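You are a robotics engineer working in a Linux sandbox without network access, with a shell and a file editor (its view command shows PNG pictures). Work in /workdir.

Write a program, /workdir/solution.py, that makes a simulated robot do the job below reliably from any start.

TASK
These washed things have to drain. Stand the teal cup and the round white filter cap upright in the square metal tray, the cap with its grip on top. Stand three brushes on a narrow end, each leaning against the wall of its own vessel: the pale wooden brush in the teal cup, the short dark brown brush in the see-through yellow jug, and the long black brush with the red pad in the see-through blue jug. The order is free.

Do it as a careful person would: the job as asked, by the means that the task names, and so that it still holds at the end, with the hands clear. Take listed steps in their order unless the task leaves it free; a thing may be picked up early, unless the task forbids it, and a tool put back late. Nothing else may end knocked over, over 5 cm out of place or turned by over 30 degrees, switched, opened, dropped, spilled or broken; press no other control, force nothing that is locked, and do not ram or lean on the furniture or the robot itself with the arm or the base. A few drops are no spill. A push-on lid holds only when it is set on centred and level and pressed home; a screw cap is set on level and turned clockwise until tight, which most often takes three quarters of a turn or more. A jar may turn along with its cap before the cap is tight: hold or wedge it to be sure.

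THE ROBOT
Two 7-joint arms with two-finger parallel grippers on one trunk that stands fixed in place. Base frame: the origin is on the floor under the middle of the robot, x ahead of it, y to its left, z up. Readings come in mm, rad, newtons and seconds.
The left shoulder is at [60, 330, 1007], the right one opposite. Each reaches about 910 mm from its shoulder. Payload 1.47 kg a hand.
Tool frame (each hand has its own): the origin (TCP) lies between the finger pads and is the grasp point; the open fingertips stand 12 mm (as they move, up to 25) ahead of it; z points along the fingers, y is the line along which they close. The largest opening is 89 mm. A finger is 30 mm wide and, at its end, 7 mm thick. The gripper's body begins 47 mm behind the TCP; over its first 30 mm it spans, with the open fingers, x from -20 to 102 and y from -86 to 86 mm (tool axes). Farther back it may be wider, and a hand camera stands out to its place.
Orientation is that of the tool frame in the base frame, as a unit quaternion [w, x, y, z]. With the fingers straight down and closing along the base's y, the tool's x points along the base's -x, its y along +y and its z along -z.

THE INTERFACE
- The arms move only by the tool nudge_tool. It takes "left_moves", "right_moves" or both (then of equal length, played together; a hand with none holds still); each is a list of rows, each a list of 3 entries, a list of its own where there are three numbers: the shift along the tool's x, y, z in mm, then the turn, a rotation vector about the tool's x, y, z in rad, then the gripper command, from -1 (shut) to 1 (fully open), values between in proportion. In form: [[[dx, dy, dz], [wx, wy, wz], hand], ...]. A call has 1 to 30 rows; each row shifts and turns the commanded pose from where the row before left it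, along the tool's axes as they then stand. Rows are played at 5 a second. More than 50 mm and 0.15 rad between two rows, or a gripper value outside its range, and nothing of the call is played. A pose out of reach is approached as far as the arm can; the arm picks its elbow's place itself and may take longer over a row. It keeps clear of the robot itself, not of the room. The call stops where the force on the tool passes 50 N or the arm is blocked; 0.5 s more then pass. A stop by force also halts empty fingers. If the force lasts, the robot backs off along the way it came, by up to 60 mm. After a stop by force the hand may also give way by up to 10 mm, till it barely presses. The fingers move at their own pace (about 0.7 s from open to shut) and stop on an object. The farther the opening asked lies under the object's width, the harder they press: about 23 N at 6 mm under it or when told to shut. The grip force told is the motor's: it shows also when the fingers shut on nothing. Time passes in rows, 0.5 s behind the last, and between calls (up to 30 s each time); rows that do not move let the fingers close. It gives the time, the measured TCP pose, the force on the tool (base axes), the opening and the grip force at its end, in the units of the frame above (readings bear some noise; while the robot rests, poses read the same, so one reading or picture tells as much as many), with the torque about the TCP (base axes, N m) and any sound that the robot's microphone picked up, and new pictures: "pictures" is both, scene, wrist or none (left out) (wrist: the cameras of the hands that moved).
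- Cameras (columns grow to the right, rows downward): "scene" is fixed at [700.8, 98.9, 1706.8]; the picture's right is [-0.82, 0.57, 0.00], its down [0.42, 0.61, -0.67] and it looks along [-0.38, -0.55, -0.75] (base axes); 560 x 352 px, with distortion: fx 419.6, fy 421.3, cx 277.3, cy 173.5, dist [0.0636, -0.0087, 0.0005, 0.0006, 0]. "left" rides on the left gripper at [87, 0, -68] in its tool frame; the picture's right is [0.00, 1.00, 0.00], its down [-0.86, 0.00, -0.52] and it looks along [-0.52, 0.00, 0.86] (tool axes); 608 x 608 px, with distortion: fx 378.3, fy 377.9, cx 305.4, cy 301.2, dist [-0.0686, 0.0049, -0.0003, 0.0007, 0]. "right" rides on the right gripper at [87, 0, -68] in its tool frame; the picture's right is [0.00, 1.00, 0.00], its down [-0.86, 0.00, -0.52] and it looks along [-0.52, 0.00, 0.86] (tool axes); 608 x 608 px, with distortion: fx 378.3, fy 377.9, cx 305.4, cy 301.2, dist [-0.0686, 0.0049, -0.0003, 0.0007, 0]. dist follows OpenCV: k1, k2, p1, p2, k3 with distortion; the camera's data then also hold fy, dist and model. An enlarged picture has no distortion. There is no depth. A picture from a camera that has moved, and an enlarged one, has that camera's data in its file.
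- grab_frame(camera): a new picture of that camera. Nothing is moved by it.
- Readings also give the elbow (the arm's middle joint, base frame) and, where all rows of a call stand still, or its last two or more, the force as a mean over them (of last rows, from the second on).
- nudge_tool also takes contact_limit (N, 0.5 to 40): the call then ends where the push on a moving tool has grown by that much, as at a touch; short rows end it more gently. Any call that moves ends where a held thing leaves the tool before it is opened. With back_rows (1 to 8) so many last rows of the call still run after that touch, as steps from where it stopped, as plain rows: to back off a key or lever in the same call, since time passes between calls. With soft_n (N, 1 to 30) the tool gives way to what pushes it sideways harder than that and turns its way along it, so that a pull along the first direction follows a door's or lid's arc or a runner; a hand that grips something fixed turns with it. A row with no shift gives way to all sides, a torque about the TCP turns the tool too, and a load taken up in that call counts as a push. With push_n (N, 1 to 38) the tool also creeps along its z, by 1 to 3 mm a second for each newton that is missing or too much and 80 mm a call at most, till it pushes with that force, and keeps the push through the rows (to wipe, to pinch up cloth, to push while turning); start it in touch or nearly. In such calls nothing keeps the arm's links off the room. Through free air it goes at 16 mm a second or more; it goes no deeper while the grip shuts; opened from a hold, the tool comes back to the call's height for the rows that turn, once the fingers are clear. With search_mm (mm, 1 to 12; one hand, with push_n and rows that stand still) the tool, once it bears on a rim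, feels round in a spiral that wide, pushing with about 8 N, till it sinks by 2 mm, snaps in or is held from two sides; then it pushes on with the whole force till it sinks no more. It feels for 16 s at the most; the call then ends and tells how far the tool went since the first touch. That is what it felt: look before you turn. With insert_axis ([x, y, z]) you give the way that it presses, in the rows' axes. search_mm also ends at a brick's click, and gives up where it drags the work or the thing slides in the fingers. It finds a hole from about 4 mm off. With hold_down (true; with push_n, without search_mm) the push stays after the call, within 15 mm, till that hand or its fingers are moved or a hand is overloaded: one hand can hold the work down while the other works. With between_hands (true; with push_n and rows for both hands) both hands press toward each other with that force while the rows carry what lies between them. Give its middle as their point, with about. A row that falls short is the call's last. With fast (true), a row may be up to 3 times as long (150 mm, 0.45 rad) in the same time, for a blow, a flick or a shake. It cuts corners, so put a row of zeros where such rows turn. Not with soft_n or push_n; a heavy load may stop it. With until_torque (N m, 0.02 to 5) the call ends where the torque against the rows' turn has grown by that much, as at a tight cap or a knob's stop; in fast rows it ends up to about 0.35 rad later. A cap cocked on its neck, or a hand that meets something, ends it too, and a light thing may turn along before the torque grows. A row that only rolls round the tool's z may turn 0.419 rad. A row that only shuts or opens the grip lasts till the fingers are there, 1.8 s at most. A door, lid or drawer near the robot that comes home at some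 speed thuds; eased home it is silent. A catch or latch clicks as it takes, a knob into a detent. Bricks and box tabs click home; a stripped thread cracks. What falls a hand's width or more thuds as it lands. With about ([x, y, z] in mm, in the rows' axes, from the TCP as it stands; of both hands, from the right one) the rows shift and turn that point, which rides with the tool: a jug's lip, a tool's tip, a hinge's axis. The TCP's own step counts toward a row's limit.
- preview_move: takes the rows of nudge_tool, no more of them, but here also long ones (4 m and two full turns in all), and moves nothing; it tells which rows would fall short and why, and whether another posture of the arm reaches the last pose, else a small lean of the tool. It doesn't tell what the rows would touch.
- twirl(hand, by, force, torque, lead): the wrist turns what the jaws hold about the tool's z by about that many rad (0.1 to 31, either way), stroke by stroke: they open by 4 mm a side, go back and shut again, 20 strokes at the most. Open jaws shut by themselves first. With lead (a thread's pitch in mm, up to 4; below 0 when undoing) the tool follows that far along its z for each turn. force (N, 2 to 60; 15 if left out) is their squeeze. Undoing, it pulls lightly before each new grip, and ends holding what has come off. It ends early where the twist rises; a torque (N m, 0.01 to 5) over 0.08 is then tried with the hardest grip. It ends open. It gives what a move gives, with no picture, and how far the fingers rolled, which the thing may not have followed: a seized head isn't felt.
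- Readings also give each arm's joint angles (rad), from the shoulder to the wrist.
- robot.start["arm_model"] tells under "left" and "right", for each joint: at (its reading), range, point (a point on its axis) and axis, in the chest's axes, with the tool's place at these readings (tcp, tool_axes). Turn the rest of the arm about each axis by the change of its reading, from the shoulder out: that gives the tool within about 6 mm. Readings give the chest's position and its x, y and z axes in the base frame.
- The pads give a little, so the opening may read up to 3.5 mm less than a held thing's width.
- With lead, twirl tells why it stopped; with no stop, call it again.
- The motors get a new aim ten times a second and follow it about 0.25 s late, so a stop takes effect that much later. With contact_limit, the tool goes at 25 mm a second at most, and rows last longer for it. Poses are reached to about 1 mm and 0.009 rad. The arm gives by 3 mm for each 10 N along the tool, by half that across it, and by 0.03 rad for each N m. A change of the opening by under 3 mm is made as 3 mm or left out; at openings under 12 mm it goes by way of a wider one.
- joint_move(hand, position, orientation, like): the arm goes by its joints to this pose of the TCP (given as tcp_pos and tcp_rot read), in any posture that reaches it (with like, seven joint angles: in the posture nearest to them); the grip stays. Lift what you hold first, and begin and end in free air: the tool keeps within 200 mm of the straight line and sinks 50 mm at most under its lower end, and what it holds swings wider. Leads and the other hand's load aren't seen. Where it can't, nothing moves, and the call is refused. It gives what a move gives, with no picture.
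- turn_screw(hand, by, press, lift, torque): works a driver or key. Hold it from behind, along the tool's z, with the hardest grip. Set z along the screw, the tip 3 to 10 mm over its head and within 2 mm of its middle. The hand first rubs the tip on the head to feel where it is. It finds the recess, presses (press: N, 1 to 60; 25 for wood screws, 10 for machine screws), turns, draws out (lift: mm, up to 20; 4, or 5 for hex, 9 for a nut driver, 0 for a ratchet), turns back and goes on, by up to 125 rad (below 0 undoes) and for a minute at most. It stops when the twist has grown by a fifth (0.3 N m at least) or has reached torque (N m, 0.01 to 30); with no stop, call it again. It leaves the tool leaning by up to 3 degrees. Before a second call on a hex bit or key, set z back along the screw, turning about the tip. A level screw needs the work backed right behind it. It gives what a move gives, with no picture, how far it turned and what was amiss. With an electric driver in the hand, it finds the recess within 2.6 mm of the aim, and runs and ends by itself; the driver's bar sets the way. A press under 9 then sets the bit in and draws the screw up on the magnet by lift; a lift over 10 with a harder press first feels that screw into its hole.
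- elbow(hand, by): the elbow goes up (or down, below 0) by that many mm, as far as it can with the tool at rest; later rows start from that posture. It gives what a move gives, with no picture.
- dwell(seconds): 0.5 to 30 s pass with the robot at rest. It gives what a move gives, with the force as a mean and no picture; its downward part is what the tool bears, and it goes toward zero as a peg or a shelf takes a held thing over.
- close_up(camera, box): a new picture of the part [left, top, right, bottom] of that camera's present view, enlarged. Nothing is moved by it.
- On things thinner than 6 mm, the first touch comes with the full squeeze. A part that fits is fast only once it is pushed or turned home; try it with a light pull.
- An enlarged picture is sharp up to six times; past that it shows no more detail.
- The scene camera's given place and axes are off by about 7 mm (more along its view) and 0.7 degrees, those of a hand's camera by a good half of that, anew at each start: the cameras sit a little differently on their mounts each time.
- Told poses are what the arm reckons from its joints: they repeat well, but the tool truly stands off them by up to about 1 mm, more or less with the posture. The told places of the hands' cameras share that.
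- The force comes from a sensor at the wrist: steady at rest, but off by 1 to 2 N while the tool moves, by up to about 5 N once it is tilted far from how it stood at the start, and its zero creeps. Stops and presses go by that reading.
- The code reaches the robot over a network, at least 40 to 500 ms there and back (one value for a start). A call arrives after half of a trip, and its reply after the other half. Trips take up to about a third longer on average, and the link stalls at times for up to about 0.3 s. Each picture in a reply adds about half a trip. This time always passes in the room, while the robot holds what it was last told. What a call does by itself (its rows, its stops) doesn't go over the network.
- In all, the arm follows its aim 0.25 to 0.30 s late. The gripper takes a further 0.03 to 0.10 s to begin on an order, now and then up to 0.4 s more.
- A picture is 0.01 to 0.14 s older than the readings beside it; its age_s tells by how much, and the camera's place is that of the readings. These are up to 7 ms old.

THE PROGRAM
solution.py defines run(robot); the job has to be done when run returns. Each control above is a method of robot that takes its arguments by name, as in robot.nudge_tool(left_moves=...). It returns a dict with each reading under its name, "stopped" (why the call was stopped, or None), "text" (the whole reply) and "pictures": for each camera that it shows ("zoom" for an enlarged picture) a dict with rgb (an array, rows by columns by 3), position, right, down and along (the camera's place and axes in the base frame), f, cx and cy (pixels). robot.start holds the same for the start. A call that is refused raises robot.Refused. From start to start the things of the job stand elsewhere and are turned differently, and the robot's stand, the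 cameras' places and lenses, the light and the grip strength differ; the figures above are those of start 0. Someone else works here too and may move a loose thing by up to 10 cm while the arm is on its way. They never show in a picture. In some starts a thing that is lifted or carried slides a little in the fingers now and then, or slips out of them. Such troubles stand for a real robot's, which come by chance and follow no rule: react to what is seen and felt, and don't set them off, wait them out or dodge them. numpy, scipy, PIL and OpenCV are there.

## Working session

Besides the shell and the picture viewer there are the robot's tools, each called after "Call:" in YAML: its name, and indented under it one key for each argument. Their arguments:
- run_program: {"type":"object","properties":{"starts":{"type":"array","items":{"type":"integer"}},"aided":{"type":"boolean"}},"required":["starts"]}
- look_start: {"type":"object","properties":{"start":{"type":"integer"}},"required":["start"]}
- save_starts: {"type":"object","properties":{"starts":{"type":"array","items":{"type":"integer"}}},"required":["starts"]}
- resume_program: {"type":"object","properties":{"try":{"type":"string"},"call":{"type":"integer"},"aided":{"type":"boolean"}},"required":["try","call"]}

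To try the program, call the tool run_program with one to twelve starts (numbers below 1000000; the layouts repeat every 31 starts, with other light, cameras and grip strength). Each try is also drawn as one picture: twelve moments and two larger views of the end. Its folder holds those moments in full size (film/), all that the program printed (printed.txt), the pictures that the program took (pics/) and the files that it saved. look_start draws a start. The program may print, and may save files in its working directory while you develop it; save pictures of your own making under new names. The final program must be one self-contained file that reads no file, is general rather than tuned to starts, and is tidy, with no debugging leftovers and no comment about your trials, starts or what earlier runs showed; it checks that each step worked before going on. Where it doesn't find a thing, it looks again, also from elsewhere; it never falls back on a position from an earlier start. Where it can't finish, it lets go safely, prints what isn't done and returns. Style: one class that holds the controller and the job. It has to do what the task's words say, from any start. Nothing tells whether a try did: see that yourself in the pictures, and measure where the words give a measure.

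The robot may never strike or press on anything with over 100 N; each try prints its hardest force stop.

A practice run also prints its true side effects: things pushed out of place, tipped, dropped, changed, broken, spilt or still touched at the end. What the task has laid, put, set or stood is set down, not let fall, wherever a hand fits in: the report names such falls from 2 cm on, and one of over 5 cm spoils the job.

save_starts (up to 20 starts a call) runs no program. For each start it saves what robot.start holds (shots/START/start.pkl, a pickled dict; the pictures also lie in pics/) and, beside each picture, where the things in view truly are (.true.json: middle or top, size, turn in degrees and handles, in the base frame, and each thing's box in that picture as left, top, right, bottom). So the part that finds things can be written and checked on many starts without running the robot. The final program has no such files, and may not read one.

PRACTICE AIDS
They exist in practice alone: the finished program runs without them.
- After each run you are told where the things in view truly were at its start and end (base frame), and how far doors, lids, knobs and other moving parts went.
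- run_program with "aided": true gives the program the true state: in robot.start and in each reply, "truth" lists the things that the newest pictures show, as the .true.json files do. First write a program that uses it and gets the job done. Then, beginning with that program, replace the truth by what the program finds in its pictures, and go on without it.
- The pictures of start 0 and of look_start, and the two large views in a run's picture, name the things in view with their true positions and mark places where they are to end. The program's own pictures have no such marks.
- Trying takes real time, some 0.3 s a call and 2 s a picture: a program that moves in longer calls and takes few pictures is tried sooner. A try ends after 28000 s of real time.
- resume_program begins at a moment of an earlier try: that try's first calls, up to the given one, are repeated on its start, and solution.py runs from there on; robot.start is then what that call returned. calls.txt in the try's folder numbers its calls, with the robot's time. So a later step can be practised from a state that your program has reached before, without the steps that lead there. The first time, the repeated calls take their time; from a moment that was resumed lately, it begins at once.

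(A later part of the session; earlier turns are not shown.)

```bash
cd /workdir && cat src/40_see.py src/55_find.py
```

```text
    # ------------------------------------------------------------- looking

    def view(self, picture, camera):
        """A picture made ready for matching, with the robot's arms masked out."""
        view = make_view(picture, camera, self.casts[camera])
        for hand in HANDS:
            balls, (centres, radii) = hand_balls(self.width(hand)), self.arm_balls(hand, self.joints(hand))
            centres = carry(inverse(self.eye(view)), np.vstack([carry(self.tool(hand), balls[:, :3]), centres[0]]))
            for centre, radius in zip(centres, np.r_[balls[:, 3], radii] + 2):
                if centre[2] > max(1.2 * radius, 0.55 * np.linalg.norm(centre)):
                    size = view.f * radius * np.linalg.norm(centre) / centre[2] ** 2
                    cv2.circle(view.free, project(view, centre).round().astype(int), int(size) + 2, 0, -1)
        return view

    def eye(self, view):
        return view.told @ twist(self.mounts[view.camera])

    def snap(self, camera):
        return self.view(self.robot.grab_frame(camera=camera)["pictures"][camera], camera)

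    def zoom(self, target, radius):
        """The scene camera's enlarged views (one or none) of a ball round target."""
        scene = self.scene
        middle = carry(inverse(self.eye(scene)), target)
        size, half = np.array(scene.free.shape[::-1]), scene.f * radius / middle[2] * np.array([1.6, 1])
        low, high = (np.clip(project(scene, middle) + side * half, 0, size).astype(int) for side in (-1, 1))
        if min(high - low) < 30:
            return []
        reply = self.robot.close_up(camera="scene", box=[*low.tolist(), *high.tolist()])
        return [self.view(reply["pictures"]["zoom"], "scene")]

    def viewpoints(self, hand, target, distance, swing=0, dip=65):
        """Tool poses and postures from which a hand's camera sees target, the best first."""
        way = target - self.arms[hand].shoulder
        options = np.array(list(product(range(-75, 76, 25), (45, 55, 65, 75, 85), (1, 1.2))))
        tools = []
        for turned, dipped, farther in options:
            heading = turn(Z, np.arctan2(way[1], way[0]) + turned * DEG) @ turn(Y, dipped * DEG)
            camera = frame(-heading[:3, 2], heading[:3, 0], target - farther * distance * heading[:3, 0])
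            tools.append(camera @ inverse(self.arms[hand].eye))
        tools, tree = np.array(tools), self.obstacles()
        q, ok = self.postures(hand, tools)
        room = np.minimum(self.hand_room(tree, tools, OPEN), self.arm_room(tree, hand, q))
        cost = 1.5 * self.strain(q) + abs(options - [swing, dip, 1]) @ [0.02, 0.04, 2]
        ok &= (room > 2.5) & (self.strain(q) < 2.5)
        return [(tools[k], q[k]) for k in np.argsort(cost) if ok[k]]

    # ------------------------------------------------------------ matching

    def visible(self, view, eye, name, poses):
        """The outline of a thing, less what the robot and the things at these poses hide."""
        back = inverse(eye)
        points, normals, parts = outline(MODELS[name], back @ poses[name], 6 if name == ROOM else 3)
        keep = sample(view.free, project(view, points)[None])[0] > 0 if len(points) else np.zeros(0, bool)
        for other, T in poses.items():
            if keep.any():
                keep[keep] = ~hidden(MODELS[other], back @ T, points[keep])
        return points[keep], normals[keep], parts[keep]

    def match(self, views, name, T):
        """How well a thing at T fits the views, from 0 to 1; little seen counts as a poor fit."""
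        total, count = 0, 25
        for view in views:
            seen = self.visible(view, self.eye(view), name, {**self.at, name: T})
            if len(seen[0]) > 5:
                offsets, likeness, scale = edge_offsets(view, MODELS[name], *seen, 3)
                total += (likeness * np.exp(-0.5 * (offsets / (1 + scale)) ** 2)).sum()
                count += len(offsets)
        return total / count

    @staticmethod
    def differ(name, A, B):
        """How far the farthest point of a thing moves between two poses, its symmetry aside."""
        thing = MODELS[name]
        turned = np.array([B @ turn(Z, 2 * np.pi * k / thing.symmetry) for k in range(thing.symmetry)])
        return np.linalg.norm(carry(turned, thing.corners) - carry(A, thing.corners), axis=2).max(1).min()

    def fit(self, views, guesses, reaches, calibrate=False):
        """Poses that fit the views best. A guess is a pose, a pivot pose, and how far it may be off about that."""
        cameras, names = list(self.mounts), list(guesses)
        mounts = np.array([self.mounts[camera] for camera in cameras])
        spread = np.concatenate([*(MOUNT_ERROR[c] * (1 if calibrate else 0.1) for c in cameras),
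                                 [10 if calibrate else 0.01], *(guesses[name][2] for name in names)])
        expected, x = np.zeros((2, len(spread)))
        if calibrate:
            expected[:18] = -mounts.ravel()

        def posed():
            return {name: shift(x[18] * Z) @ pivot @ twist(step) @ inverse(pivot) @ T
                    for (name, (T, pivot, _)), step in zip(guesses.items(), x[19:].reshape(-1, 6))}

        for reach in reaches:
            poses, rows = {**self.at, **posed()}, []
            for view, (n, name) in product(views, enumerate(names)):
                c, pivot = cameras.index(view.camera), guesses[name][1]
                eye = view.told @ twist(mounts[c] + x[6 * c:6 * c + 6])
                points, normals, parts = self.visible(view, eye, name, poses)
                if len(points) < 6:
                    continue
                offsets, likeness, scale = edge_offsets(view, MODELS[name], points, normals, parts, reach)
                pull = view.f / points[:, 2:] * np.c_[normals, -(normals * points[:, :2]).sum(1) / points[:, 2]]
                to_pivot, own = inverse(pivot) @ eye, slice(19 + 6 * n, 25 + 6 * n)
                turned = pull @ to_pivot[:3, :3].T
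                J = np.zeros((len(points), len(x)))
                J[:, 6 * c:6 * c + 6] = np.c_[-pull, np.cross(pull, points)]
                J[:, 18] = pull @ eye[2, :3]
                J[:, own] = np.c_[turned, np.cross(carry(to_pivot, points) - x[own][:3], turned)]
                noise = (0.6 + 0.35 * scale) * (3 if name == ROOM else 1)
                rows.append(np.c_[J / noise, offsets / noise, likeness, np.full(len(J), max(reach * scale / noise, 3))])
            if not rows:
                break
            rows, step = np.vstack(rows), np.zeros(len(x))
            J, (offsets, likeness, width) = rows[:, :-3], rows[:, -3:].T
            for share in (1, 0.6, 0.4):
                weights = TRUST * likeness / (1 + ((offsets - J @ step) / (share * width)) ** 2) ** 2
                step = np.linalg.solve(J.T @ (J * weights[:, None]) + np.diag(spread ** -2.0),
                                       J.T @ (weights * offsets) + (expected - x) / spread ** 2)
            x += step
        if calibrate:
            self.mounts = dict(zip(cameras, mounts + x[:18].reshape(3, 6)))
            self.table += x[18]
        return posed()

    def laid(self, name, T, place):
        """The pose of a thing that is turned like T and rests at place, on the counter or in the tray."""
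        ground = self.table
        if name in VESSEL and TRAY in self.at and abs(carry(inverse(self.at[TRAY]), place)[:2]).max() < 90:
            ground += MODELS[TRAY].floor
        way = place - carry(T, MODELS[name].middle)
        return shift([way[0], way[1], ground - carry(T, MODELS[name].corners)[:, 2].min()]) @ T

    def standing(self, name, T):
        """The guess for a thing that can only slide and turn on the counter or in the tray."""
        T = self.laid(name, T, carry(T, MODELS[name].middle))
        return T, shift(carry(T, MODELS[name].middle)), np.array([15, 15, 0.01, 1e-4, 1e-4, 0.25])

    @staticmethod
    def loose(name, T):
        """The guess for a thing that may also have tilted."""
        return T, shift(carry(T, MODELS[name].middle)), np.array([10, 10, 3, 0.15, 0.15, 0.2])

    def resting(self, name, T):
        return self.standing(name, T) if T[2, 2] > 0.995 else self.loose(name, T)

    def search(self, views, name, poses, shifts, slack, guess, count=4):
        """The match and pose of the best fit that starts from one of the poses moved by one of the shifts."""
        backs = [inverse(self.eye(view)) for view in views]
        support, shown = np.sum([vote(view, MODELS[name], back @ poses, shifts @ back[:3, :3].T, slack)
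                                 for view, back in zip(views, backs)], axis=0)
        starts = []
        for k, s in zip(*np.unravel_index(np.argsort(-support / (shown + 0.6), axis=None)[:300], shown.shape)):
            T = shift(shifts[s]) @ poses[k]
            if len(starts) < count and all(self.differ(name, T, other) > 2.5 * slack for other in starts):
                starts.append(T)
        fits = [self.fit(views, {name: guess(name, T)}, (1.5 * slack, slack, 0.6 * slack, 2.5))[name] for T in starts]
        return max(((self.match(views, name, T), T) for T in fits), key=lambda pair: pair[0])

    def sweep(self, views, name, T, area, extent, slack, swing=np.pi, **options):
        """Search a patch of the counter (its pose and half sides) for a thing posed like T, turned by up to swing."""
        thing = MODELS[name]
        tiles = np.ceil(np.array(extent) / (6 * slack + 50))
        half = extent / tiles
        centres = [[(2 * i + 1) * half[0] - extent[0], (2 * j + 1) * half[1] - extent[1], 0]
                   for i, j in np.ndindex(*tiles.astype(int))]
        swing = min(swing, np.pi / (thing.symmetry if abs(T[2, 2]) > 0.99 else 1))
        n = int(swing * min(thing.radius, 150) / (2 * slack)) + 1
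        T = shift(-carry(T, thing.middle) * [1, 1, 0]) @ T
        poses = np.array([shift(place * [1, 1, 0]) @ turn(Z, heading) @ T
                          for place in carry(area, np.array(centres)) for heading in np.arange(-n, n + 1) * swing / (n + 0.5)])
        shifts = np.array(list(product(*(np.arange(0.75 * slack - h, h, 1.5 * slack) for h in half), [0])))
        return self.search(views, name, poses, shifts @ area[:3, :3].T, slack, self.resting, **options)

    # ------------------------------------------------------------- finding

    def middle(self, name):
        return carry(self.at[name], MODELS[name].middle)

    def spots(self):
        return carry(self.at[ROOM], WORK_MIDDLE + np.array([[-40, y, 30] for y in (-250, 0, 250)]))

    def overview(self):
        return [view for spot in self.spots() for view in self.zoom(spot, 190)]

    def look_from(self, hand, target, distance, swing, dip):
        """Take a hand's camera to where it sees target. Returns its views, one or none."""
        if np.linalg.norm((target - self.arms[hand].shoulder)[:2]) < 900:
            self.grip[hand] = OPEN
            for tool, posture in self.viewpoints(hand, target, distance, swing, dip)[:3]:
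                if self.travel(hand, tool, posture) is None:
                    return [self.snap(hand)]
        return []

    def survey(self):
        """Find the things, the counter's height and the cameras' errors; look again while something is missing."""
        first = [self.view(self.state["pictures"][hand], hand) for hand in HANDS]
        self.park_both()
        _, self.at[ROOM] = self.sweep([self.scene, self.snap("scene")], ROOM, shift(self.table * Z),
                                      shift(750 * X), (450, 950), 22, swing=1.4)
        far, near = self.overview(), []
        for angles in (((25, 55), (0, 85), (-25, 65)), ((-25, 75), (25, 55), (25, 85)), ((0, 65), (-50, 65), (0, 45))):
            for hand in HANDS:
                for spot, (swing, dip) in zip(self.spots(), angles):
                    near += self.look_from(hand, spot, 420, swing, dip)
                self.park(hand)
            level, area, views = shift(self.table * Z), self.at[ROOM] @ shift(WORK_MIDDLE), near + far
            missing = [name for name in MODELS if name not in self.at]
            self.at.update({name: self.sweep(near or far, name, level, area, WORK_HALF, 10, count=3)[1]
                            for name in missing if name != CAP})
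            for used, reaches in ((near, (12, 8, 5, 3)), (views, (25, 18, 12, 8, 5, 3, 2, 2))):
                guesses = {name: self.standing(name, T) for name, T in self.at.items()}
                self.at = self.fit(used + first, guesses, reaches, calibrate=True)
            self.at[ROOM] = self.sweep(views, ROOM, self.at[ROOM], shift(self.middle(ROOM)), (90, 90), 12, swing=0.3)[1]
            for name in missing:
                if name == CAP or self.match(views, name, self.at[name]) < SEEN:
                    self.at.pop(name, None)
                    match, T = self.sweep(views, name, shift(self.table * Z), area, WORK_HALF, 5, count=6)
                    if match >= SEEN:
                        self.at[name] = T
            if len(self.at) == len(MODELS):
                return

    def best_of(self, views, name, guess, rival):
        """The match and pose of a thing fitted where it was, unless the rival pair fits clearly better."""
        stay = self.fit(views, {name: guess(name, self.at[name])}, (8, 5, 3, 2))[name]
        match = self.match(views, name, stay)
        return rival if rival[0] > max(match + 0.07, SEEN) else (match, stay)

    def relocated(self, views, name):
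        """The match and pose of a thing that may have been pushed aside."""
        rival = self.sweep(views, name, self.at[name], shift(self.middle(name)), (115, 115), 6, swing=0.7)
        return self.best_of(views, name, self.resting, rival)

    def locate(self, views, name):
        """Update a thing's pose from the views. Returns whether it was seen."""
        match, T = self.relocated(views, name)
        if match >= SEEN:
            self.at[name] = T
        return match >= SEEN

    def locate_load(self, views):
        """Update how the held thing sits in the fingers, in which it may slide and swing."""
        load, tool = self.load, self.tool(self.load.hand)

        def held(_, T):
            return T, tool, np.array([5, 1, 5, 0.04, 0.15, 0.03])

        poses = np.array([tool @ turn(Y, angle) @ load.pose for angle in np.linspace(-0.8, 0.8, 21)])
        shifts = np.array(list(product(range(-24, 25, 6), [0], range(-18, 31, 6)))) @ tool[:3, :3].T
        match, T = self.best_of(views, load.name, held, self.search(views, load.name, poses, shifts, 4, held))
        if match >= SEEN:
            self.at[load.name], load.pose = T, inverse(tool) @ T
        return match >= SEEN

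    def fallen(self, views, name, area, extent):
        """The match and pose of a thing that may lie on any face in the area, or stand in its vessel."""
        found = [self.sweep(views, name, self.laid(name, turn(X, face * DEG), area[:3, 3]), area, extent, 6)
                 for face in FACES.get(name, [0])]
        if name in LEANS and VESSEL[name] in self.at:
            vessel = self.at[VESSEL[name]]
            poses = np.array([vessel @ turn(Z, spin * DEG) @ turn(Y, (lean - 90) * DEG) @ turn(X, roll * DEG)
                              for spin, lean, roll in product(range(0, 360, 20), (10, 22, 36, 52), range(0, 360, 90))])
            poses = np.array([shift(4 * Z) @ self.laid(name, T, vessel[:3, 3]) for T in poses])
            shifts = np.array(list(product(range(-27, 28, 9), range(-27, 28, 9), [0])))
            found.append(self.search(views, name, poses, shifts, 6, self.loose, count=8))
        return max(found, key=lambda pair: pair[0])

    def inspect(self, *names):
        """Look at things that stand together from near by, and search for those that aren't where they were."""
        target = self.middle(names[0])
        hand = min(HANDS, key=lambda hand: np.linalg.norm(target - self.arms[hand].shoulder))
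        self.park_both()
        views = self.zoom(target, 190)
        for attempt, (distance, swing, dip) in enumerate(((300, 0, 65), (360, 50, 75), (420, -50, 55))):
            views += self.look_from(hand, target, distance, swing, dip)
            names = [name for name in names if not self.locate(views, name)]
            for name in list(names) if attempt else []:
                match, T = self.fallen(views, name, shift(target), (200, 200))
                if match >= SEEN:
                    self.at[name] = T
                    names.remove(name)
            if not names:
                break
        self.park(hand)
        for name in names:
            del self.at[name]

    def review(self):
        """From afar, check that nothing has been moved, and look closely at what has."""
        self.park_both()
        views = self.overview()
        for name in [name for name in self.at if name != ROOM]:
            match, T = self.relocated(views, name)
            if match >= SEEN and self.differ(name, T, self.at[name]) > 15:
                self.at[name] = T
                self.inspect(name)
```

```bash
cd /workdir && cat src/50_plan.py src/60_job.py
```

```text
    # ------------------------------------------------------------ planning

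    @staticmethod
    def grasps(name):
        """Ways to hold a thing: the tool's pose in the thing's frame, the width held, and a cost."""
        found = []

        def add(place, closing, down, tilts, width, reach, cost=0.0):
            """The fingertips' middle passes place by reach; tilts turn about the closing line."""
            for tilt, side, k in product(tilts, (1, -1), range(MODELS[name].symmetry)):
                z = carry(turn(closing, tilt * DEG), down)
                beyond = reach(abs(tilt) * DEG) if callable(reach) else reach
                tool = frame(side * closing, z, place + z * (beyond - fingertip(width)))
                found.append(Record(tool=turn(Z, k * np.pi) @ tool, width=width, cost=cost + abs(tilt) / 200))

        if name == CUP:
            for normal, half, tilts, cost in ((Y, 39.5, range(-45, 46, 15), 0), (X, 64, range(-30, 31, 15), 0.8)):
                closing = unit(normal - 0.07 * Z)
                add(half * normal + 54 * Z, closing, -unit(Z + 0.07 * normal), tilts, 3.5, 15, cost)
        elif name == CAP:
            add(27 * Z, Y, -Z, range(-40, 41, 10), 10, lambda t: (10.5 - 16 * np.sin(t)) / np.cos(t))
        elif name == LONG:
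            for (x, cost), down in product(((55, 0), (80, 0.3), (105, 1)), (-Z, Z)):
                add(np.array([x, 0, 8.5]) - 5 * down, Y, down, range(-45, 46, 15), 61.5 - 0.3 * x,
                    lambda t: (10 - 16 * np.sin(t)) / np.cos(t), cost)
        else:
            half = MODELS[name].points[:, 0].max()
            for closing, down, width, z, extra in ((Y, -Z, 36, 31, 0), (Y, Z, 36, 24, 1), (Z, Y, 42, 21, 1), (Z, -Y, 42, 21, 1)):
                sign = np.cross(closing, down)[0] * -1
                for inset, cost in ((4, 1.0), (10, 0.4), (15, 0), (22, 0)):
                    add(np.array([half - inset, 0, z]), closing, down, sign * np.arange(25, 66, 10), width, 13, cost + extra)
                for x in (0, 22):
                    add(np.array([x, 0, z]), closing, down, (-15, 0, 15), width, 10, 3 + extra)
        return found

    @staticmethod
    def play_in(name, T, direction):
        """How far a thing, posed by T in its vessel's frame, can shift back and forth in it."""
        vessel = MODELS[VESSEL[name]]
        points = carry(T, MODELS[name].points)
        points = points[points[:, 2] < vessel.rim]
        spare = -(points @ vessel.walls[:, :3].T + vessel.walls[:, 3]).max(0)
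        rate = vessel.walls[:, :3] @ direction
        return (spare[rate < -0.3] / rate[rate < -0.3]).max(), (spare[rate > 0.3] / rate[rate > 0.3]).min()

    def seats(self, name):
        """Ways to put a thing in its vessel: its poses above, inside and at rest, and a cost."""
        return self.leaning_seats(name) if name in LEANS else self.tray_seats(name)

    def leaning_seats(self, name):
        vessel, thing, found = MODELS[VESSEL[name]], MODELS[name], []
        walls = ((Y, 180, 0), (X, 180, 0.7)) if VESSEL[name] == CUP else ((X, 15, 0),)
        for (toward, step, wall_cost), (side, lean, cost) in product(walls, LEANS[name]):
            rest = turn(np.cross(Z, toward), lean * DEG) @ frame(toward, Z, 0) @ frame(side, X, 0).T
            rest = shift((vessel.floor - carry(rest, thing.points)[:, 2].min()) * Z) @ rest
            back, forth = self.play_in(name, rest, toward)
            if forth - back < 4:
                continue
            inside = shift(max((back + forth) / 2, forth - 8) * toward + 9 * Z) @ rest
            way = [shift((vessel.rim - vessel.floor + 13) * Z) @ inside, inside, shift((forth - 1) * toward) @ rest]
            for spin, k in product(range(0, 360, step), range(thing.symmetry)):
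                found.append(Record(way=self.at[VESSEL[name]] @ turn(Z, spin * DEG) @ way @ turn(Z, k * np.pi),
                                    cost=cost + wall_cost))
        return found

    def tray_seats(self, name):
        tray, other, found = MODELS[TRAY], CAP if name == CUP else CUP, []
        corners = np.array([[x, y, 0] for x in (-56, 56) for y in (-56, 56)])

        def gap(cup, caps):
            """The widest gap between the cup and a cap at one of these places."""
            offsets = abs(carry(inverse(cup), caps))[:, :2] - [47, 22]
            return np.linalg.norm(np.maximum(offsets, 0), axis=1).max() - 20 - 29

        taken = inverse(self.at[TRAY]) @ self.at[other] if self.is_in(other) else None
        for x, y, spin in product(range(-56, 57, 14), range(-56, 57, 14), range(0, 360, 30 if name == CAP else 15)):
            T = shift([x, y, tray.floor]) @ turn(Z, spin * DEG)
            spare = -(carry(T, MODELS[name].parts[0].corners) @ tray.walls[:, :3].T + tray.walls[:, 3]).max()
            rest, cost = self.at[TRAY] @ T, max(14 - spare, 0) / 10
            if name == CUP:
                beside = gap(T, corners) - 10 if taken is None else gap(T, taken[None, :3, 3])
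                cost += min(np.linalg.norm((rest[:3, 3] - arm.shoulder)[:2]) for arm in self.arms.values()) / 70
            else:
                beside = max(abs(x), abs(y)) - 34 if taken is None else gap(taken, T[None, :3, 3])
            if min(spare, beside) > 7:
                found.append(Record(way=np.array([shift(up * Z) @ rest for up in (tray.rim + 22, 9, 0)]), cost=cost))
        return found

    def is_in(self, name):
        if name not in self.at or VESSEL[name] not in self.at:
            return False
        vessel = MODELS[VESSEL[name]]
        points = carry(inverse(self.at[VESSEL[name]]) @ self.at[name], MODELS[name].coarse)
        low = points[points[:, 2] < vessel.floor + 12]
        return len(low) > 0 and (low @ vessel.walls[:, :3].T + vessel.walls[:, 3]).max() < 8

    def judge(self, hand, tools, room):
        """Postures along each row of tool poses and the row's cost, given the gripper's room on it."""
        tree = self.obstacles()
        q, ok = self.postures(hand, tools[:, 0])
        chain = [q]
        for k in range(1, tools.shape[1]):
            q, reached = self.solve(hand, tools[:, k], q)
            ok &= reached
            chain.append(q)
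        chain = np.stack(chain, 1)
        room = np.minimum(room, self.arm_room(tree, hand, chain.reshape(-1, 7)).reshape(len(q), -1).min(1))
        cost = self.strain(chain).max(1) + 0.3 * abs(np.diff(chain, axis=1)).max(2).sum(1)
        cost += 2.5 * np.maximum(1 - room, 0) + 0.5 * np.maximum(3 - room, 0)
        return chain, np.where(ok & (room > 0.15), cost, np.inf)

    def takings(self, name, hand):
        """The grasps by which a hand can take a thing as it lies, each with its way in and up."""
        everything, others, found = self.obstacles(), self.obstacles(without=[name]), []
        lift = MODELS[VESSEL[name]].rim + 15 if self.is_in(name) else 45
        for grasp in self.grasps(name):
            tool = self.at[name] @ grasp.tool
            if tool[2, 2] > -0.2 or self.reach_left(hand, tool) < 5:
                continue
            options = []
            for spare, rise in product((26, 16), (0, 1)):
                back = unit(rise * Z - tool[:3, 2])
                tools = np.array([shift(back * d) @ tool for d in (75, 55, 40, 28, 18, 9, 0)])
                opening = grasp.width + spare
                room = self.hand_room(everything, tools, opening).min()
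                options.append((min(room, 3) + spare / 15 - 0.1 * rise, room, opening, tools[0]))
            _, room, opening, before = max(options, key=lambda option: option[0])
            if room > 0.15 and self.hand_room(others, tool, grasp.width) > 0.15:
                found.append(Record(**vars(grasp), hand=hand, opening=opening, room=room,
                                    tools=np.array([before, tool, shift(lift * Z) @ tool])))
        if found:
            chains, costs = self.judge(hand, np.array([t.tools for t in found]), np.array([t.room for t in found]))
            for taking, chain, cost in zip(found, chains, costs):
                taking.postures, taking.cost = chain, taking.cost + cost
        return [taking for taking in found if np.isfinite(taking.cost)]

    def placing(self, name, holds, seats, vessel):
        """The best pair of one hand's hold and a seat, with the tool's way in and out, or None."""
        if not holds or not seats:
            return None
        hand, ways = holds[0].hand, np.array([seat.way for seat in seats])
        tree, others = self.obstacles(without=[name]), self.obstacles(without=[name, vessel])
        sweep = np.array([[way[0], shift((way[0] - way[1])[:3, 3] / 2) @ way[1], way[1], way[2]] for way in ways])
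        free = np.minimum(self.load_room(others, name, shift(30 * Z) @ sweep[:, 2:]).min(1),
                          self.load_room(others, name, sweep[:, :2]).min(1))
        seat_cost = np.array([seat.cost for seat in seats]) + np.where(free > 0.6, 0.5 * np.maximum(3 - free, 0), np.inf)
        tools = sweep[None] @ np.array([hold.tool for hold in holds])[:, None, None]
        reach = self.reach_left(hand, tools).min(2)
        base = np.array([hold.cost for hold in holds])[:, None] + seat_cost
        lowest = self.at[vessel][2, 3] + MODELS[vessel].rim - 25 if vessel else self.table
        hopeless = (reach < 4) | (tools[:, :, 3, 2, 3] < lowest) | (tools[:, :, 3, 2, 2] > 0.3)
        guess = np.where(hopeless, np.inf, base + np.maximum(45 - reach, 0) / 20)
        order = np.argsort(guess, axis=None)[:min(np.isfinite(guess).sum(), 1500)]
        best = None
        for first in range(0, len(order), 150):
            pairs = np.transpose(np.unravel_index(order[first:first + 150], guess.shape))
            if best and best.cost < guess[tuple(pairs[0])] + 1:
                break
            rows, rooms, kept = [], [], []
            for h, s in pairs:
                hold, way = holds[h], tools[h, s]
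                room = self.hand_room(tree, way[1:], hold.width).min()
                if room < 0.15:
                    continue
                backs = [unit(rise * Z - way[3, :3, 2]) for rise in (0, 1)]
                leaving = np.array([[shift(back * d) @ way[3] for d in (0, 10, 22, 36, 60)] for back in backs])
                away = self.hand_room(tree, leaving, hold.width + 9).min(1)
                rooms.append(min(room, away.max() + 0.3))
                rows.append([way[0], way[2], way[3], leaving[away.argmax(), -1]])
                kept.append((h, s))
            if not kept:
                continue
            chains, costs = self.judge(hand, np.array(rows), np.array(rooms))
            for (h, s), row, chain, cost in zip(kept, rows, chains, costs):
                cost += base[h, s] + 0.08 * abs(chain[0] - holds[h].postures[-1]).sum()
                if np.isfinite(cost) and (best is None or cost < best.cost):
                    best = Record(hold=holds[h], seat=seats[s], vessel=vessel, tools=np.array(row),
                                  postures=chain, cost=cost)
        return best

    @staticmethod
    def cheapest(plans):
        return min(filter(None, plans), key=lambda plan: plan.cost, default=None)

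    def plan(self, name):
        """The best way to take a thing such that it can then be put in its vessel, or None."""
        seats = self.seats(name)
        return self.cheapest(self.placing(name, self.takings(name, hand), seats, VESSEL[name]) for hand in HANDS)

    def counter_seats(self, name):
        """Free places on the counter; those cost least where a thing lies handy to be taken again."""
        thing, tree, found = MODELS[name], self.obstacles(without=[name]), []
        here = carry(self.at[name], thing.middle)
        for x, y in product(np.arange(COUNTER_EDGE + thing.radius + 15, -150, 30), range(-250, 451, 30)):
            place = carry(self.at[ROOM], np.array([x, y, 0]))
            room = tree.query(place + 20 * Z)[0] - thing.radius
            way = min(((place - arm.shoulder)[:2] for arm in self.arms.values()), key=np.linalg.norm)
            cost = max(60 - room, 0) / 25 + abs(np.linalg.norm(way) - 540) / 120 + np.linalg.norm(place - here) / 300
            for spin, face in product(range(0, 360, 30), FACES[name][:1 if name in (CUP, CAP) else None]):
                if room > 5:
                    rest = self.laid(name, turn(Z, np.arctan2(way[1], way[0]) + spin * DEG) @ turn(X, face * DEG), place)
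                    found.append(Record(way=np.array([shift(up * Z) @ rest for up in (50, 9, 0)]),
                                        cost=cost + 1.5 * abs(np.sin(spin * DEG)) + 0.5 * (face != 0)))
        return found

    def detour(self, name):
        """A way to lay a thing down elsewhere on the counter such that a plan exists from there, or None."""
        takings, seats, here = [self.takings(name, hand) for hand in HANDS], self.counter_seats(name), self.at[name]
        for _ in range(10):
            move = self.cheapest(self.placing(name, holds, seats, None) for holds in takings)
            if move is None:
                break
            self.at[name] = move.seat.way[2]
            onward, self.at[name] = self.plan(name), here
            if onward:
                return move
            offsets = [apart(seat.way[2], move.seat.way[2]) for seat in seats]
            seats = [seat for seat, (distance, angle) in zip(seats, offsets) if distance > 70 or 0.3 < angle < 2.8]
        return None

    # ------------------------------------------------------------ handling

    def park_both(self):
        for hand in HANDS:
            self.park(hand)

    def still_held(self):
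        """Whether the load is still in the fingers. If not, it is looked for below them."""
        load = self.load
        if self.width(load.hand) > 0.45 * load.width:
            return True
        self.load = None
        self.at[load.name] = self.laid(load.name, np.eye(4), self.middle(load.name))
        self.line(load.hand, shift(50 * Z) @ self.tool(load.hand), contact_limit=8)
        self.inspect(load.name)
        return False

    def take(self, name, taking):
        """Grip a thing and lift it, looking before and after the way down. Returns whether it is held."""
        hand, planned = taking.hand, self.at[name]
        self.grip[hand] = taking.opening
        if self.travel(hand, taking.tools[0], taking.postures[0]):
            return False
        if not self.locate([self.snap(hand), *self.zoom(self.middle(name), 170)], name):
            self.inspect(name)
            return False
        if self.differ(name, planned, self.at[name]) > 10:
            return False
        planned, (before, tool, _) = self.at[name], self.at[name] @ inverse(planned) @ taking.tools
        self.line(hand, before, still=0)
        touched = self.line(hand, tool, step=10, still=2, contact_limit=5)
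        self.locate([self.snap(hand)], name)
        if not touched and self.differ(name, planned, self.at[name]) < 7:
            self.line(hand, self.at[name] @ taking.tool, step=5)
            self.set_grip(hand, 0)
            if abs(self.width(hand) - taking.width) < min(0.65 * taking.width, 7):
                self.load = Record(name=name, hand=hand, width=self.width(hand),
                                   pose=inverse(self.tool(hand)) @ self.at[name])
                self.line(hand, shift((taking.tools[2] - taking.tools[1])[:3, 3]) @ self.tool(hand), step=15)
                return self.still_held()
            self.set_grip(hand, taking.opening)
        self.line(hand, before, step=12)
        return False

    def replan(self, seats, vessel):
        """The best placing for the load as it is held now; seats right below it are preferred."""
        load = self.load
        hold = Record(hand=load.hand, tool=inverse(load.pose), width=load.width, postures=[self.joints(load.hand)], cost=0)
        for seat in seats:
            distance, angle = apart(seat.way[0], self.at[load.name])
            seat.cost += min(distance / 25 + 5 * angle, 1.5)
        return self.placing(load.name, [hold], seats, vessel)

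    def look_at_seat(self, move, views):
        """Locate the load and its vessel, and adapt the move's way. Returns how far its end has shifted."""
        load, end = self.load, move.tools[2]
        self.locate_load(views)
        if move.vessel:
            was = self.at[move.vessel]
            self.locate(views, move.vessel)
            move.seat.way = self.at[move.vessel] @ inverse(was) @ move.seat.way
        tools = move.seat.way @ inverse(load.pose)
        move.tools = np.array([*tools, shift((move.tools[3] - end)[:3, 3]) @ tools[2]])
        distance, angle = apart(end, tools[2])
        return distance + 60 * angle

    def put(self, move):
        """Carry the load to its seat and set it down there, looking before and on the way down."""
        hand, name, vessel = self.load.hand, self.load.name, move.vessel
        for _ in range(6):
            stop = self.travel(hand, move.tools[0], move.postures[0])
            if not self.still_held():
                return
            if self.look_at_seat(move, [self.snap(hand), *self.zoom(self.middle(name), 170)]) < 6 and not stop:
                self.line(hand, move.tools[0], still=0)
                stop = self.line(hand, move.tools[1], step=10, still=2, contact_limit=5)
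                if not self.still_held():
                    return
                if self.look_at_seat(move, [self.snap(hand), *self.zoom(self.middle(name), 170)]) < 8 and not stop:
                    self.line(hand, shift(4 * Z) @ move.tools[2], step=4)
                    self.release(move.tools[2], (move.tools[3] - move.tools[2])[:3, 3])
                    views = [self.snap(hand), *self.zoom(self.middle(name), 170)]
                    if not all(self.locate(views, thing) for thing in (vessel, name) if thing):
                        self.inspect(*filter(None, (vessel, name)))
                    return
                self.line(hand, shift((move.tools[0] - self.tool(hand))[2, 3] * Z) @ self.tool(hand), step=12)
            move = vessel and self.replan(self.seats(name), vessel) or self.replan(self.counter_seats(name), None)
            if move is None:
                break
            vessel = move.vessel
        self.let_go()

    def release(self, rest, away):
        """Lower the load till it touches, at about the tool pose rest, then open and draw back."""
        load, hand = self.load, self.load.hand
        self.line(hand, shift(-9 * Z) @ rest, step=1, contact_limit=3)
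        leaving = np.array([shift(share * away) @ self.tool(hand) for share in (0, 0.15, 0.35, 0.6, 1)])
        tree = self.obstacles()
        spare = next((spare for spare in (22, 14) if self.hand_room(tree, leaving, load.width + spare).min() > 0.8), 9)
        self.load = None
        for more in (0, 4, 8):
            self.set_grip(hand, min(max(load.width, self.width(hand)) + (more or spare), OPEN))
            if self.width(hand) > load.width + 6:
                break
        self.line(hand, leaving[-1], step=10)

    def let_go(self):
        """Set the load down on whatever is below it."""
        hand, name = self.load.hand, self.load.name
        drop = carry(self.at[name], MODELS[name].corners)[:, 2].min() - self.table
        self.line(hand, shift(min(4 - drop, 0) * Z) @ self.tool(hand), step=5, contact_limit=3)
        self.release(self.tool(hand), -60 * self.tool(hand)[:3, 2])
        self.inspect(name)

    # ------------------------------------------------------------- the job

    def is_done(self, name):
        """Whether a thing stands on its vessel's floor: upright, or on its end against the wall."""
        if not self.is_in(name):
            return False
        vessel, T = MODELS[VESSEL[name]], inverse(self.at[VESSEL[name]]) @ self.at[name]
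        points = carry(T, MODELS[name].points)
        if abs(points[:, 2].min() - vessel.floor) > 7:
            return False
        if name not in LEANS:
            return T[2, 2] > np.cos(8 * DEG)
        upper = points[(points[:, 2] > vessel.rim / 2) & (points[:, 2] < vessel.rim)]
        if not np.cos(42 * DEG) < abs(T[2, 0]) < np.cos(4 * DEG):
            return False
        return (upper @ vessel.walls[:, :3].T + vessel.walls[:, 3]).max() > -4

    def next_move(self, names):
        """The first of the things that can go straight to its vessel, else one that can after a detour."""
        for planner, name in product((self.plan, self.detour), names):
            move = planner(name)
            if move:
                return name, move
        return None, None

    def check_all(self):
        for group in ((TRAY, CUP, CAP, PALE), (YELLOW, BROWN), (BLUE, LONG)):
            if group[0] in self.at:
                self.inspect(*(name for name in group if name in self.at))

    def work(self):
        self.survey()
        tries, checked = Counter(), False
        while True:
            todo = [name for name, vessel in VESSEL.items() if name in self.at and vessel in self.at
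                    and tries[name] < 7 and not self.is_done(name) and (vessel != CUP or self.is_done(CUP))]
            name, move = self.next_move(todo)
            if move:
                tries[name] += 1
                if self.take(name, move.hold):
                    self.put(move)
                self.review()
            elif checked:
                return
            else:
                self.check_all()
            checked = not move

    def finish(self):
        """Leave the hands empty and clear, and say what isn't done."""
        if self.load:
            self.let_go()
        self.park_both()
        for name, vessel in VESSEL.items():
            if not self.is_done(name):
                print(f"Not done: the {name} does not stand in the {vessel}.")


def run(robot):
    drainer = Drainer(robot)
    try:
        drainer.work()
    except robot.Refused as refusal:
        print("The robot refused a call:", refusal)
    drainer.finish()
```

```bash
cd /workdir && cat dev/logged.py dev/brief.sh dev/cases.py dev/geo.py dev/trace.py dev/bench.py dev/offplan.py solution.py dev/build.sh
```

```text
"""Development only: the program with a log and a record of all calls."""
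from truthworld import *
import time,traceback
np.set_printoptions(precision=1,suppress=True,linewidth=200)
def pack(o):
    o=dict(o); o['pictures']={k:{**p,'rgb':cv2.imencode('.png',p['rgb'])[1]} for k,p in (o.get('pictures') or {}).items()}; return o
def unpack(o):
    o=dict(o); o['pictures']={k:{**p,'rgb':cv2.imdecode(p['rgb'],1)} for k,p in o['pictures'].items()}; return o
class Tap:
    def __init__(s,robot):
        s.robot=robot; s.start=robot.start; s.Refused=robot.Refused; s.n=0; s.truth={}; s.f=open('calls.pkl','wb'); pickle.dump(pack(s.start),s.f); s.note(s.start)
    def note(s,o):
        for t in o.get('truth') or []:
            if t['name'] in NAMES and o.get('pictures'): s.truth[NAMES[t['name']]]=t
    def __getattr__(s,m):
        def call(**k):
            s.n+=1
            try: o=getattr(s.robot,m)(**k)
            except s.Refused as e: print('   REFUSED',m,e); pickle.dump((m,k,None),s.f); raise
            pickle.dump((m,k,pack(o)),s.f); s.f.flush(); s.note(o); return o
        return call
class Replay(Tap):
    class Refused(Exception): pass
    def __init__(s,folder):
        s.f=open(folder+'/calls.pkl','rb'); s.start=unpack(pickle.load(s.f)); s.n=0; s.truth={}; s.note(s.start)
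    def __getattr__(s,m):
        def call(**k):
            s.n+=1; m0,k0,o=pickle.load(s.f); assert m0==m,(s.n,m0,m)
            if o is None: raise s.Refused()
            s.note(o); return unpack(o)
        return call
short=lambda n:n and {CUP:'cup',CAP:'cap',TRAY:'tray',PALE:'pale',BROWN:'brown',LONG:'long',YELLOW:'yel',BLUE:'blue',ROOM:'room'}[n]
class Logged(Drainer):
    def log(s,*a): print(f"#{s.robot.n}",*a)
    def off(s,n,T):
        t=s.robot.truth.get(n)
        if not t: return ''
        e=carry(T,MODELS[n].middle)-t['centre']
        return f"e({e[0]:.0f},{e[1]:.0f},{e[2]:.0f})"+(f" tilt {np.arccos(np.clip(T[2,2],-1,1))/DEG:.0f}/{t['tilt']:.0f}" if t['tilt']>2 or T[2,2]<.999 else '')
    def view(s,p,c):
        v=super().view(p,c); v.call=s.robot.n; return v
    def best_of(s,views,n,guess,rival):
        r=super().best_of(views,n,guess,rival)
        if not isinstance(s.robot,Replay): pickle.dump(dict(calls=[(v.call,v.camera) for v in views],name=n,at=dict(s.at),mounts=s.mounts,table=s.table,load=s.load and vars(s.load).copy(),result=r,truth=dict(s.robot.truth),n=s.robot.n),open('cases.pkl','ab'))
        pass; mv=s.differ(n,r[1],s.at[n]); rd=s.differ(n,r[1],rival[1])
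        line=f"{short(n)} {''.join(v.camera[0] for v in views)} m{r[0]:.2f}"+(f" rival{rival[0]:.2f}@{rd:.0f}" if rd>6 else '')+f" mv{mv:.1f} {s.off(n,r[1])}"
        if not(s.quiet and mv<6 and r[0]>.4): s.log('   see',line)
        return r
    quiet=False
    def review(s):
        s.quiet=True; super().review(); s.quiet=False
    def inspect(s,*n):
        q,s.quiet=s.quiet,False; s.log(' inspect',*map(short,n)); super().inspect(*n); s.quiet=q
        for k in n:
            if k not in s.at: s.log(' LOST',short(k))
    def fallen(s,views,n,*a):
        r=super().fallen(views,n,*a); s.log('   fallen',short(n),f'{r[0]:.2f}',s.off(n,r[1])); return r
    def survey(s):
        super().survey(); s.log('survey',f'table {s.table:.1f}',*[short(n)+s.off(n,T) for n,T in s.at.items()])
    def travel(s,h,*a):
        r=super().travel(h,*a)
        if r: s.log('   TRAVEL',h,r)
        return r
    def play(s,h,*a,**k):
        r=super().play(h,*a,**k)
        if r and k.get('contact_limit')!=3: s.log('   STOP',h,r,s.state[h+'_ft_force'])
        s.last_stop=r; return r
    def set_grip(s,h,o):
        super().set_grip(h,o); s.log(f"   grip {o:.0f} -> {s.width(h)} {s.state[h+'_grip_force']}N"+(f" touch={bool(s.touch[0])} dz{s.touch[1]:.1f}" if getattr(s,'touch',None) else '')); s.touch=None
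    def line(s,h,*g,**k):
        r=super().line(h,*g,**k)
        if k.get('contact_limit')==3: s.touch=(r,s.tool(h)[2,3]-g[0][2,3]-9)
        return r
    def desc(s,m):
        if not m: return 'NONE'
        return f"{m.hold.hand} ->{short(m.vessel)} cost {m.cost:.1f} tilt {np.arccos(-m.tools[2][2,2])/DEG:.0f}"
    def next_move(s,names):
        n,m=super().next_move(names); s.log('PLAN',short(n),s.desc(m),'of',*map(short,names)); return n,m
    def replan(s,*a):
        m=super().replan(*a); s.log('  replan',s.desc(m)); return m
    def take(s,n,t):
        r=super().take(n,t); s.log('  take',r); return r
    def look_at_seat(s,*a):
        r=super().look_at_seat(*a); s.log(f'   seat shift {r:.1f} w{s.width(s.load.hand)}'); return r
    def put(s,m):
        n=s.load.name; super().put(m); s.log('  put',short(n),'done' if s.is_done(n) else 'NOT DONE')
    def still_held(s):
        if s.width(s.load.hand)<=.45*s.load.width: s.log('  DROPPED',s.middle(s.load.name),s.table)
        return super().still_held()
def run(robot,cls=Logged):
    d=cls(robot)
    try: d.work(); d.finish()
    except Exception: traceback.print_exc(file=sys.stdout)
    print('end clock',d.state['clock'],'cpu',round(time.process_time())); return d
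#!/bin/bash
# notable lines only
for f in "$@"; do echo "== $f"; grep -E "STOP|TRAVEL|REFUSED|DROPPED|LOST|NOT DONE|take False|replan|fallen|Not done|Traceback|Error|touch=False|mv[0-9]{2}|->None|end clock" $f/log.txt | grep -v " sss .*mv1[0-4]\." | cut -c1-170 | head -${N:-14}; done
from dbg import *
from logged import unpack,short,Logged
def load_all(path):
    f=open(path,'rb'); out=[]
    while True:
        try: out.append(pickle.load(f))
        except EOFError: return out
class Run:
    def __init__(s,folder):
        s.folder=folder if '/' in folder else '/workdir/runs/'+folder; s.calls=load_all(s.folder+'/calls.pkl'); s.cases=load_all(s.folder+'/cases.pkl')
        s.d=Drainer(Record(start=unpack(s.calls[0])))
    def reply(s,n): return s.calls[n][2] if n else s.calls[0]
    def view(s,n,camera):
        o=unpack(s.reply(n)); p=o['pictures']; st=next(r for r in map(s.reply,range(n,-1,-1)) if r and 'clock' in r); st={k:v for k,v in st.items() if k not in('pictures','truth')}
        v=mkv(s.d,dict(state=st,picture=p.get('zoom') or p[camera],camera=camera)); v.call=n; return v
    def setup(s,c):
        d=s.d; d.at=dict(c['at']); d.mounts=dict(c['mounts']); d.table=c['table']; d.load=c['load'] and Record(**c['load'])
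        return [s.view(*k) for k in c['calls']]
    def case(s,n,name): return next(c for c in s.cases if c['n']==n and short(c['name'])==name)
def crop(d,v,name,T,size=400,plain=False,pad=1.25):
    m=carry(inverse(d.eye(v))@T,MODELS[name].middle); c=project(v,m); r=v.f*MODELS[name].radius*pad/m[2]; z=size/2/r
    im=cv2.warpAffine((255*(v.rgb[:,:,::-1]/255.)**.7).astype('u1'),np.array([[z,0,size/2-z*c[0]],[0,z,size/2-z*c[1]]]),(size,size),flags=cv2.INTER_CUBIC)
    if not plain:
        P,N,I=d.visible(v,d.eye(v),name,{**d.at,name:T})
        if len(P)>5:
            o,l,sc=edge_offsets(v,MODELS[name],P,N,I,3); g=l*np.exp(-.5*(o/(1+sc))**2)
            for p,k in zip((project(v,P)-c)*z+size/2,g): cv2.circle(im,np.round(p*8).astype(int),10,(0,255,0) if k>.3 else (0,0,255),-1,cv2.LINE_AA,3)
    cv2.putText(im,f'{v.call}{v.camera[0]}',(4,16),0,.5,(255,255,0),1); return im
if __name__=='__main__':
    ims=[]
    for a in sys.argv[1:]:
        f,n,name=a.split(':'); R=Run(f); c=R.case(int(n),name); V=R.setup(c)
        ims+=[crop(R.d,v,c['name'],c['result'][1],330) for v in V]
    mont(ims,'/workdir/viz/a.png',4,330)
from cases import *
def terms(name,Tv,Tb):
    v=MODELS[VESSEL[name]]; T=inverse(Tv)@Tb; P=carry(T,MODELS[name].points); up=P[(P[:,2]>v.rim/2)&(P[:,2]<v.rim)]
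    if not len(up): return 'out'
    return f"lean {np.arccos(abs(T[2,0]))/DEG:.0f} floor {P[:,2].min()-v.floor:.1f} gap {-(up@v.walls[:,:3].T+v.walls[:,3]).max():.1f}"
def true_pose(n,t,near):
    if t['tilt']<1.5: return tpose(t)
    best=[]
    for s,k,flip in product((1,-1),(0,1),(0,1)):
        T=turn(Z,t['yaw']*DEG+k*np.pi)@turn(Y,s*t['tilt']*DEG)@turn(Z,flip*np.pi); T=shift(t['centre']-carry(T,MODELS[n].middle))@T; best.append((apart(T,near)[1],T))
    return min(best,key=lambda p:p[0])[1]
if __name__=='__main__':
  for f in sorted(glob.glob('/workdir/runs/'+sys.argv[1])):
    R=Run(f); out=[]
    for n in LEANS:
        cs=[c for c in R.cases if c['name']==n]; c=cs[-1]; t=c['truth']
        Tb=true_pose(n,t[n],c['result'][1]); out.append(f"{short(n)}: true {terms(n,tpose(t[VESSEL[n]]),Tb)} / est {terms(n,c['at'][VESSEL[n]],c['result'][1])}".replace('lean ','L').replace('floor ','F').replace('gap ','G'))
    print(f.split('start')[-1],' | '.join(out))
from cases import *
R=Run(sys.argv[1]); a,b=map(int,sys.argv[2:4]); names=[n for n in MODELS if short(n) in sys.argv[4:]]
for n in range(a,b+1):
    m,k,o=R.calls[n]
    if m in('grab_frame','close_up') or not o: continue
    h='left' if 'left_moves' in k or k.get('hand')=='left' else 'right'
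    print(n,f"rows{len(k.get(h+'_moves',[]))} cl{k.get('contact_limit')}",o[h+'_tcp_pos'],'w',o[h+'_gripper_width'],'F',o[h+'_ft_force'],*[f"{short(NAMES[t['name']])}{np.array(t['centre']).astype(int)} y{t['yaw']:.0f} t{t['tilt']:.0f}" for x in names for t in o.get('truth',[]) if NAMES.get(t['name'])==x],'STOP' if o['stopped'] else '')
from geo import *
import core,collections
def polish(R,first=True):
    c=R.cases[0]; d=R.d; R.setup(c)
    V=[R.view(n,'scene' if k[0]=='close_up' else k[1]['camera']) for n,k in enumerate(R.calls) if n and n<c['calls'][0][0] and k[0] in('close_up','grab_frame') and not(k[0]=='grab_frame' and k[1]['camera']=='scene')]
    if first: V+=[R.view(0,h) for h in HANDS]
    for k in range(2): d.at.update(d.fit(V,{n:d.standing(n,d.at[n]) for n in d.at},(8,5,3,2,2),True))
    for c in R.cases: c['mounts']=d.mounts; c['table']=d.table
    return V
def items(pattern,names):
    for f in sorted(glob.glob('/workdir/runs/'+pattern)):
        R=Run(f); polish(R); seen=collections.Counter()
        for c in R.cases:
            n=c['name']
            if short(n) not in names or (c['load'] and c['load']['name']==n): continue
            t=c['truth'][n]; near=c['result'][1]
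            if np.linalg.norm(carry(near,MODELS[n].middle)-t['centre'])>12: continue
            R.d.at=c['at']; kind=(short(n),'in' if R.d.is_in(n) else 'out',''.join(k[1][0] for k in c['calls']).replace('l','w').replace('r','w')[:3]); seen[kind]+=1
            if seen[kind]<=1: yield R,c,kind
if __name__=='__main__':
    res=collections.defaultdict(list)
    exec(sys.argv[3] if len(sys.argv)>3 else '')
    for R,c,kind in items(sys.argv[1],sys.argv[2].split(',')):
        d=R.d; V=R.setup(c); n=c['name']; d.at[n]=c['result'][1]; t=c['truth'][n]
        m,T=d.best_of(V,n,d.resting,(0,None)); e=np.linalg.norm(carry(T,MODELS[n].middle)-t['centre']); te=abs(np.arccos(min(T[2,2],1))/DEG-t['tilt']); false=0
        for s in (-1,1):
            fm,F=d.sweep(V,n,T,shift(d.middle(n)+s*150*d.at[ROOM][:3,1]),(115,115),6,swing=.7)
            if np.linalg.norm(carry(F,MODELS[n].middle)-t['centre'])>35: false=max(false,fm)
        res[kind].append((m,false,e,te))
    for k,v in sorted(res.items()):
        v=np.array(v); print(*k,'| true',' '.join(f'{100*x:.0f}' for x in v[:,0]),'| false',' '.join(f'{100*x:.0f}' for x in v[:,1]),f'| err {v[:,2].mean():.1f} max {v[:,2].max():.1f} tilt {v[:,3].mean():.1f} max {v[:,3].max():.0f}')
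from dbg import *
for i in map(int,sys.argv[1:]):
    d=mk(i); out=[]; t0=time.time()
    for k in range(8):
        todo=[n for n,v in VESSEL.items() if not d.is_done(n) and (v!=CUP or d.is_done(CUP))]
        n,m=d.next_move(todo)
        if not m: break
        out.append(f'{n[:4]}{"" if m.vessel else "*"} {m.hold.hand[0]}{m.cost:.1f}'); d.at[n]=m.seat.way[2]
    print(i,f'{time.time()-t0:.0f}s',*out,'LEFT' if todo else '',*todo,flush=True)
import sys; sys.path.insert(0,'/workdir/dev')
import os; os.environ['OMP_NUM_THREADS']='1'; os.environ['OPENBLAS_NUM_THREADS']='1'
import logged
def run(robot):
    sys.stdout=open('log.txt','w',buffering=1); logged.run(logged.Tap(robot))
#!/bin/bash
cd /workdir; cat src/*.py > dev/core.py
```

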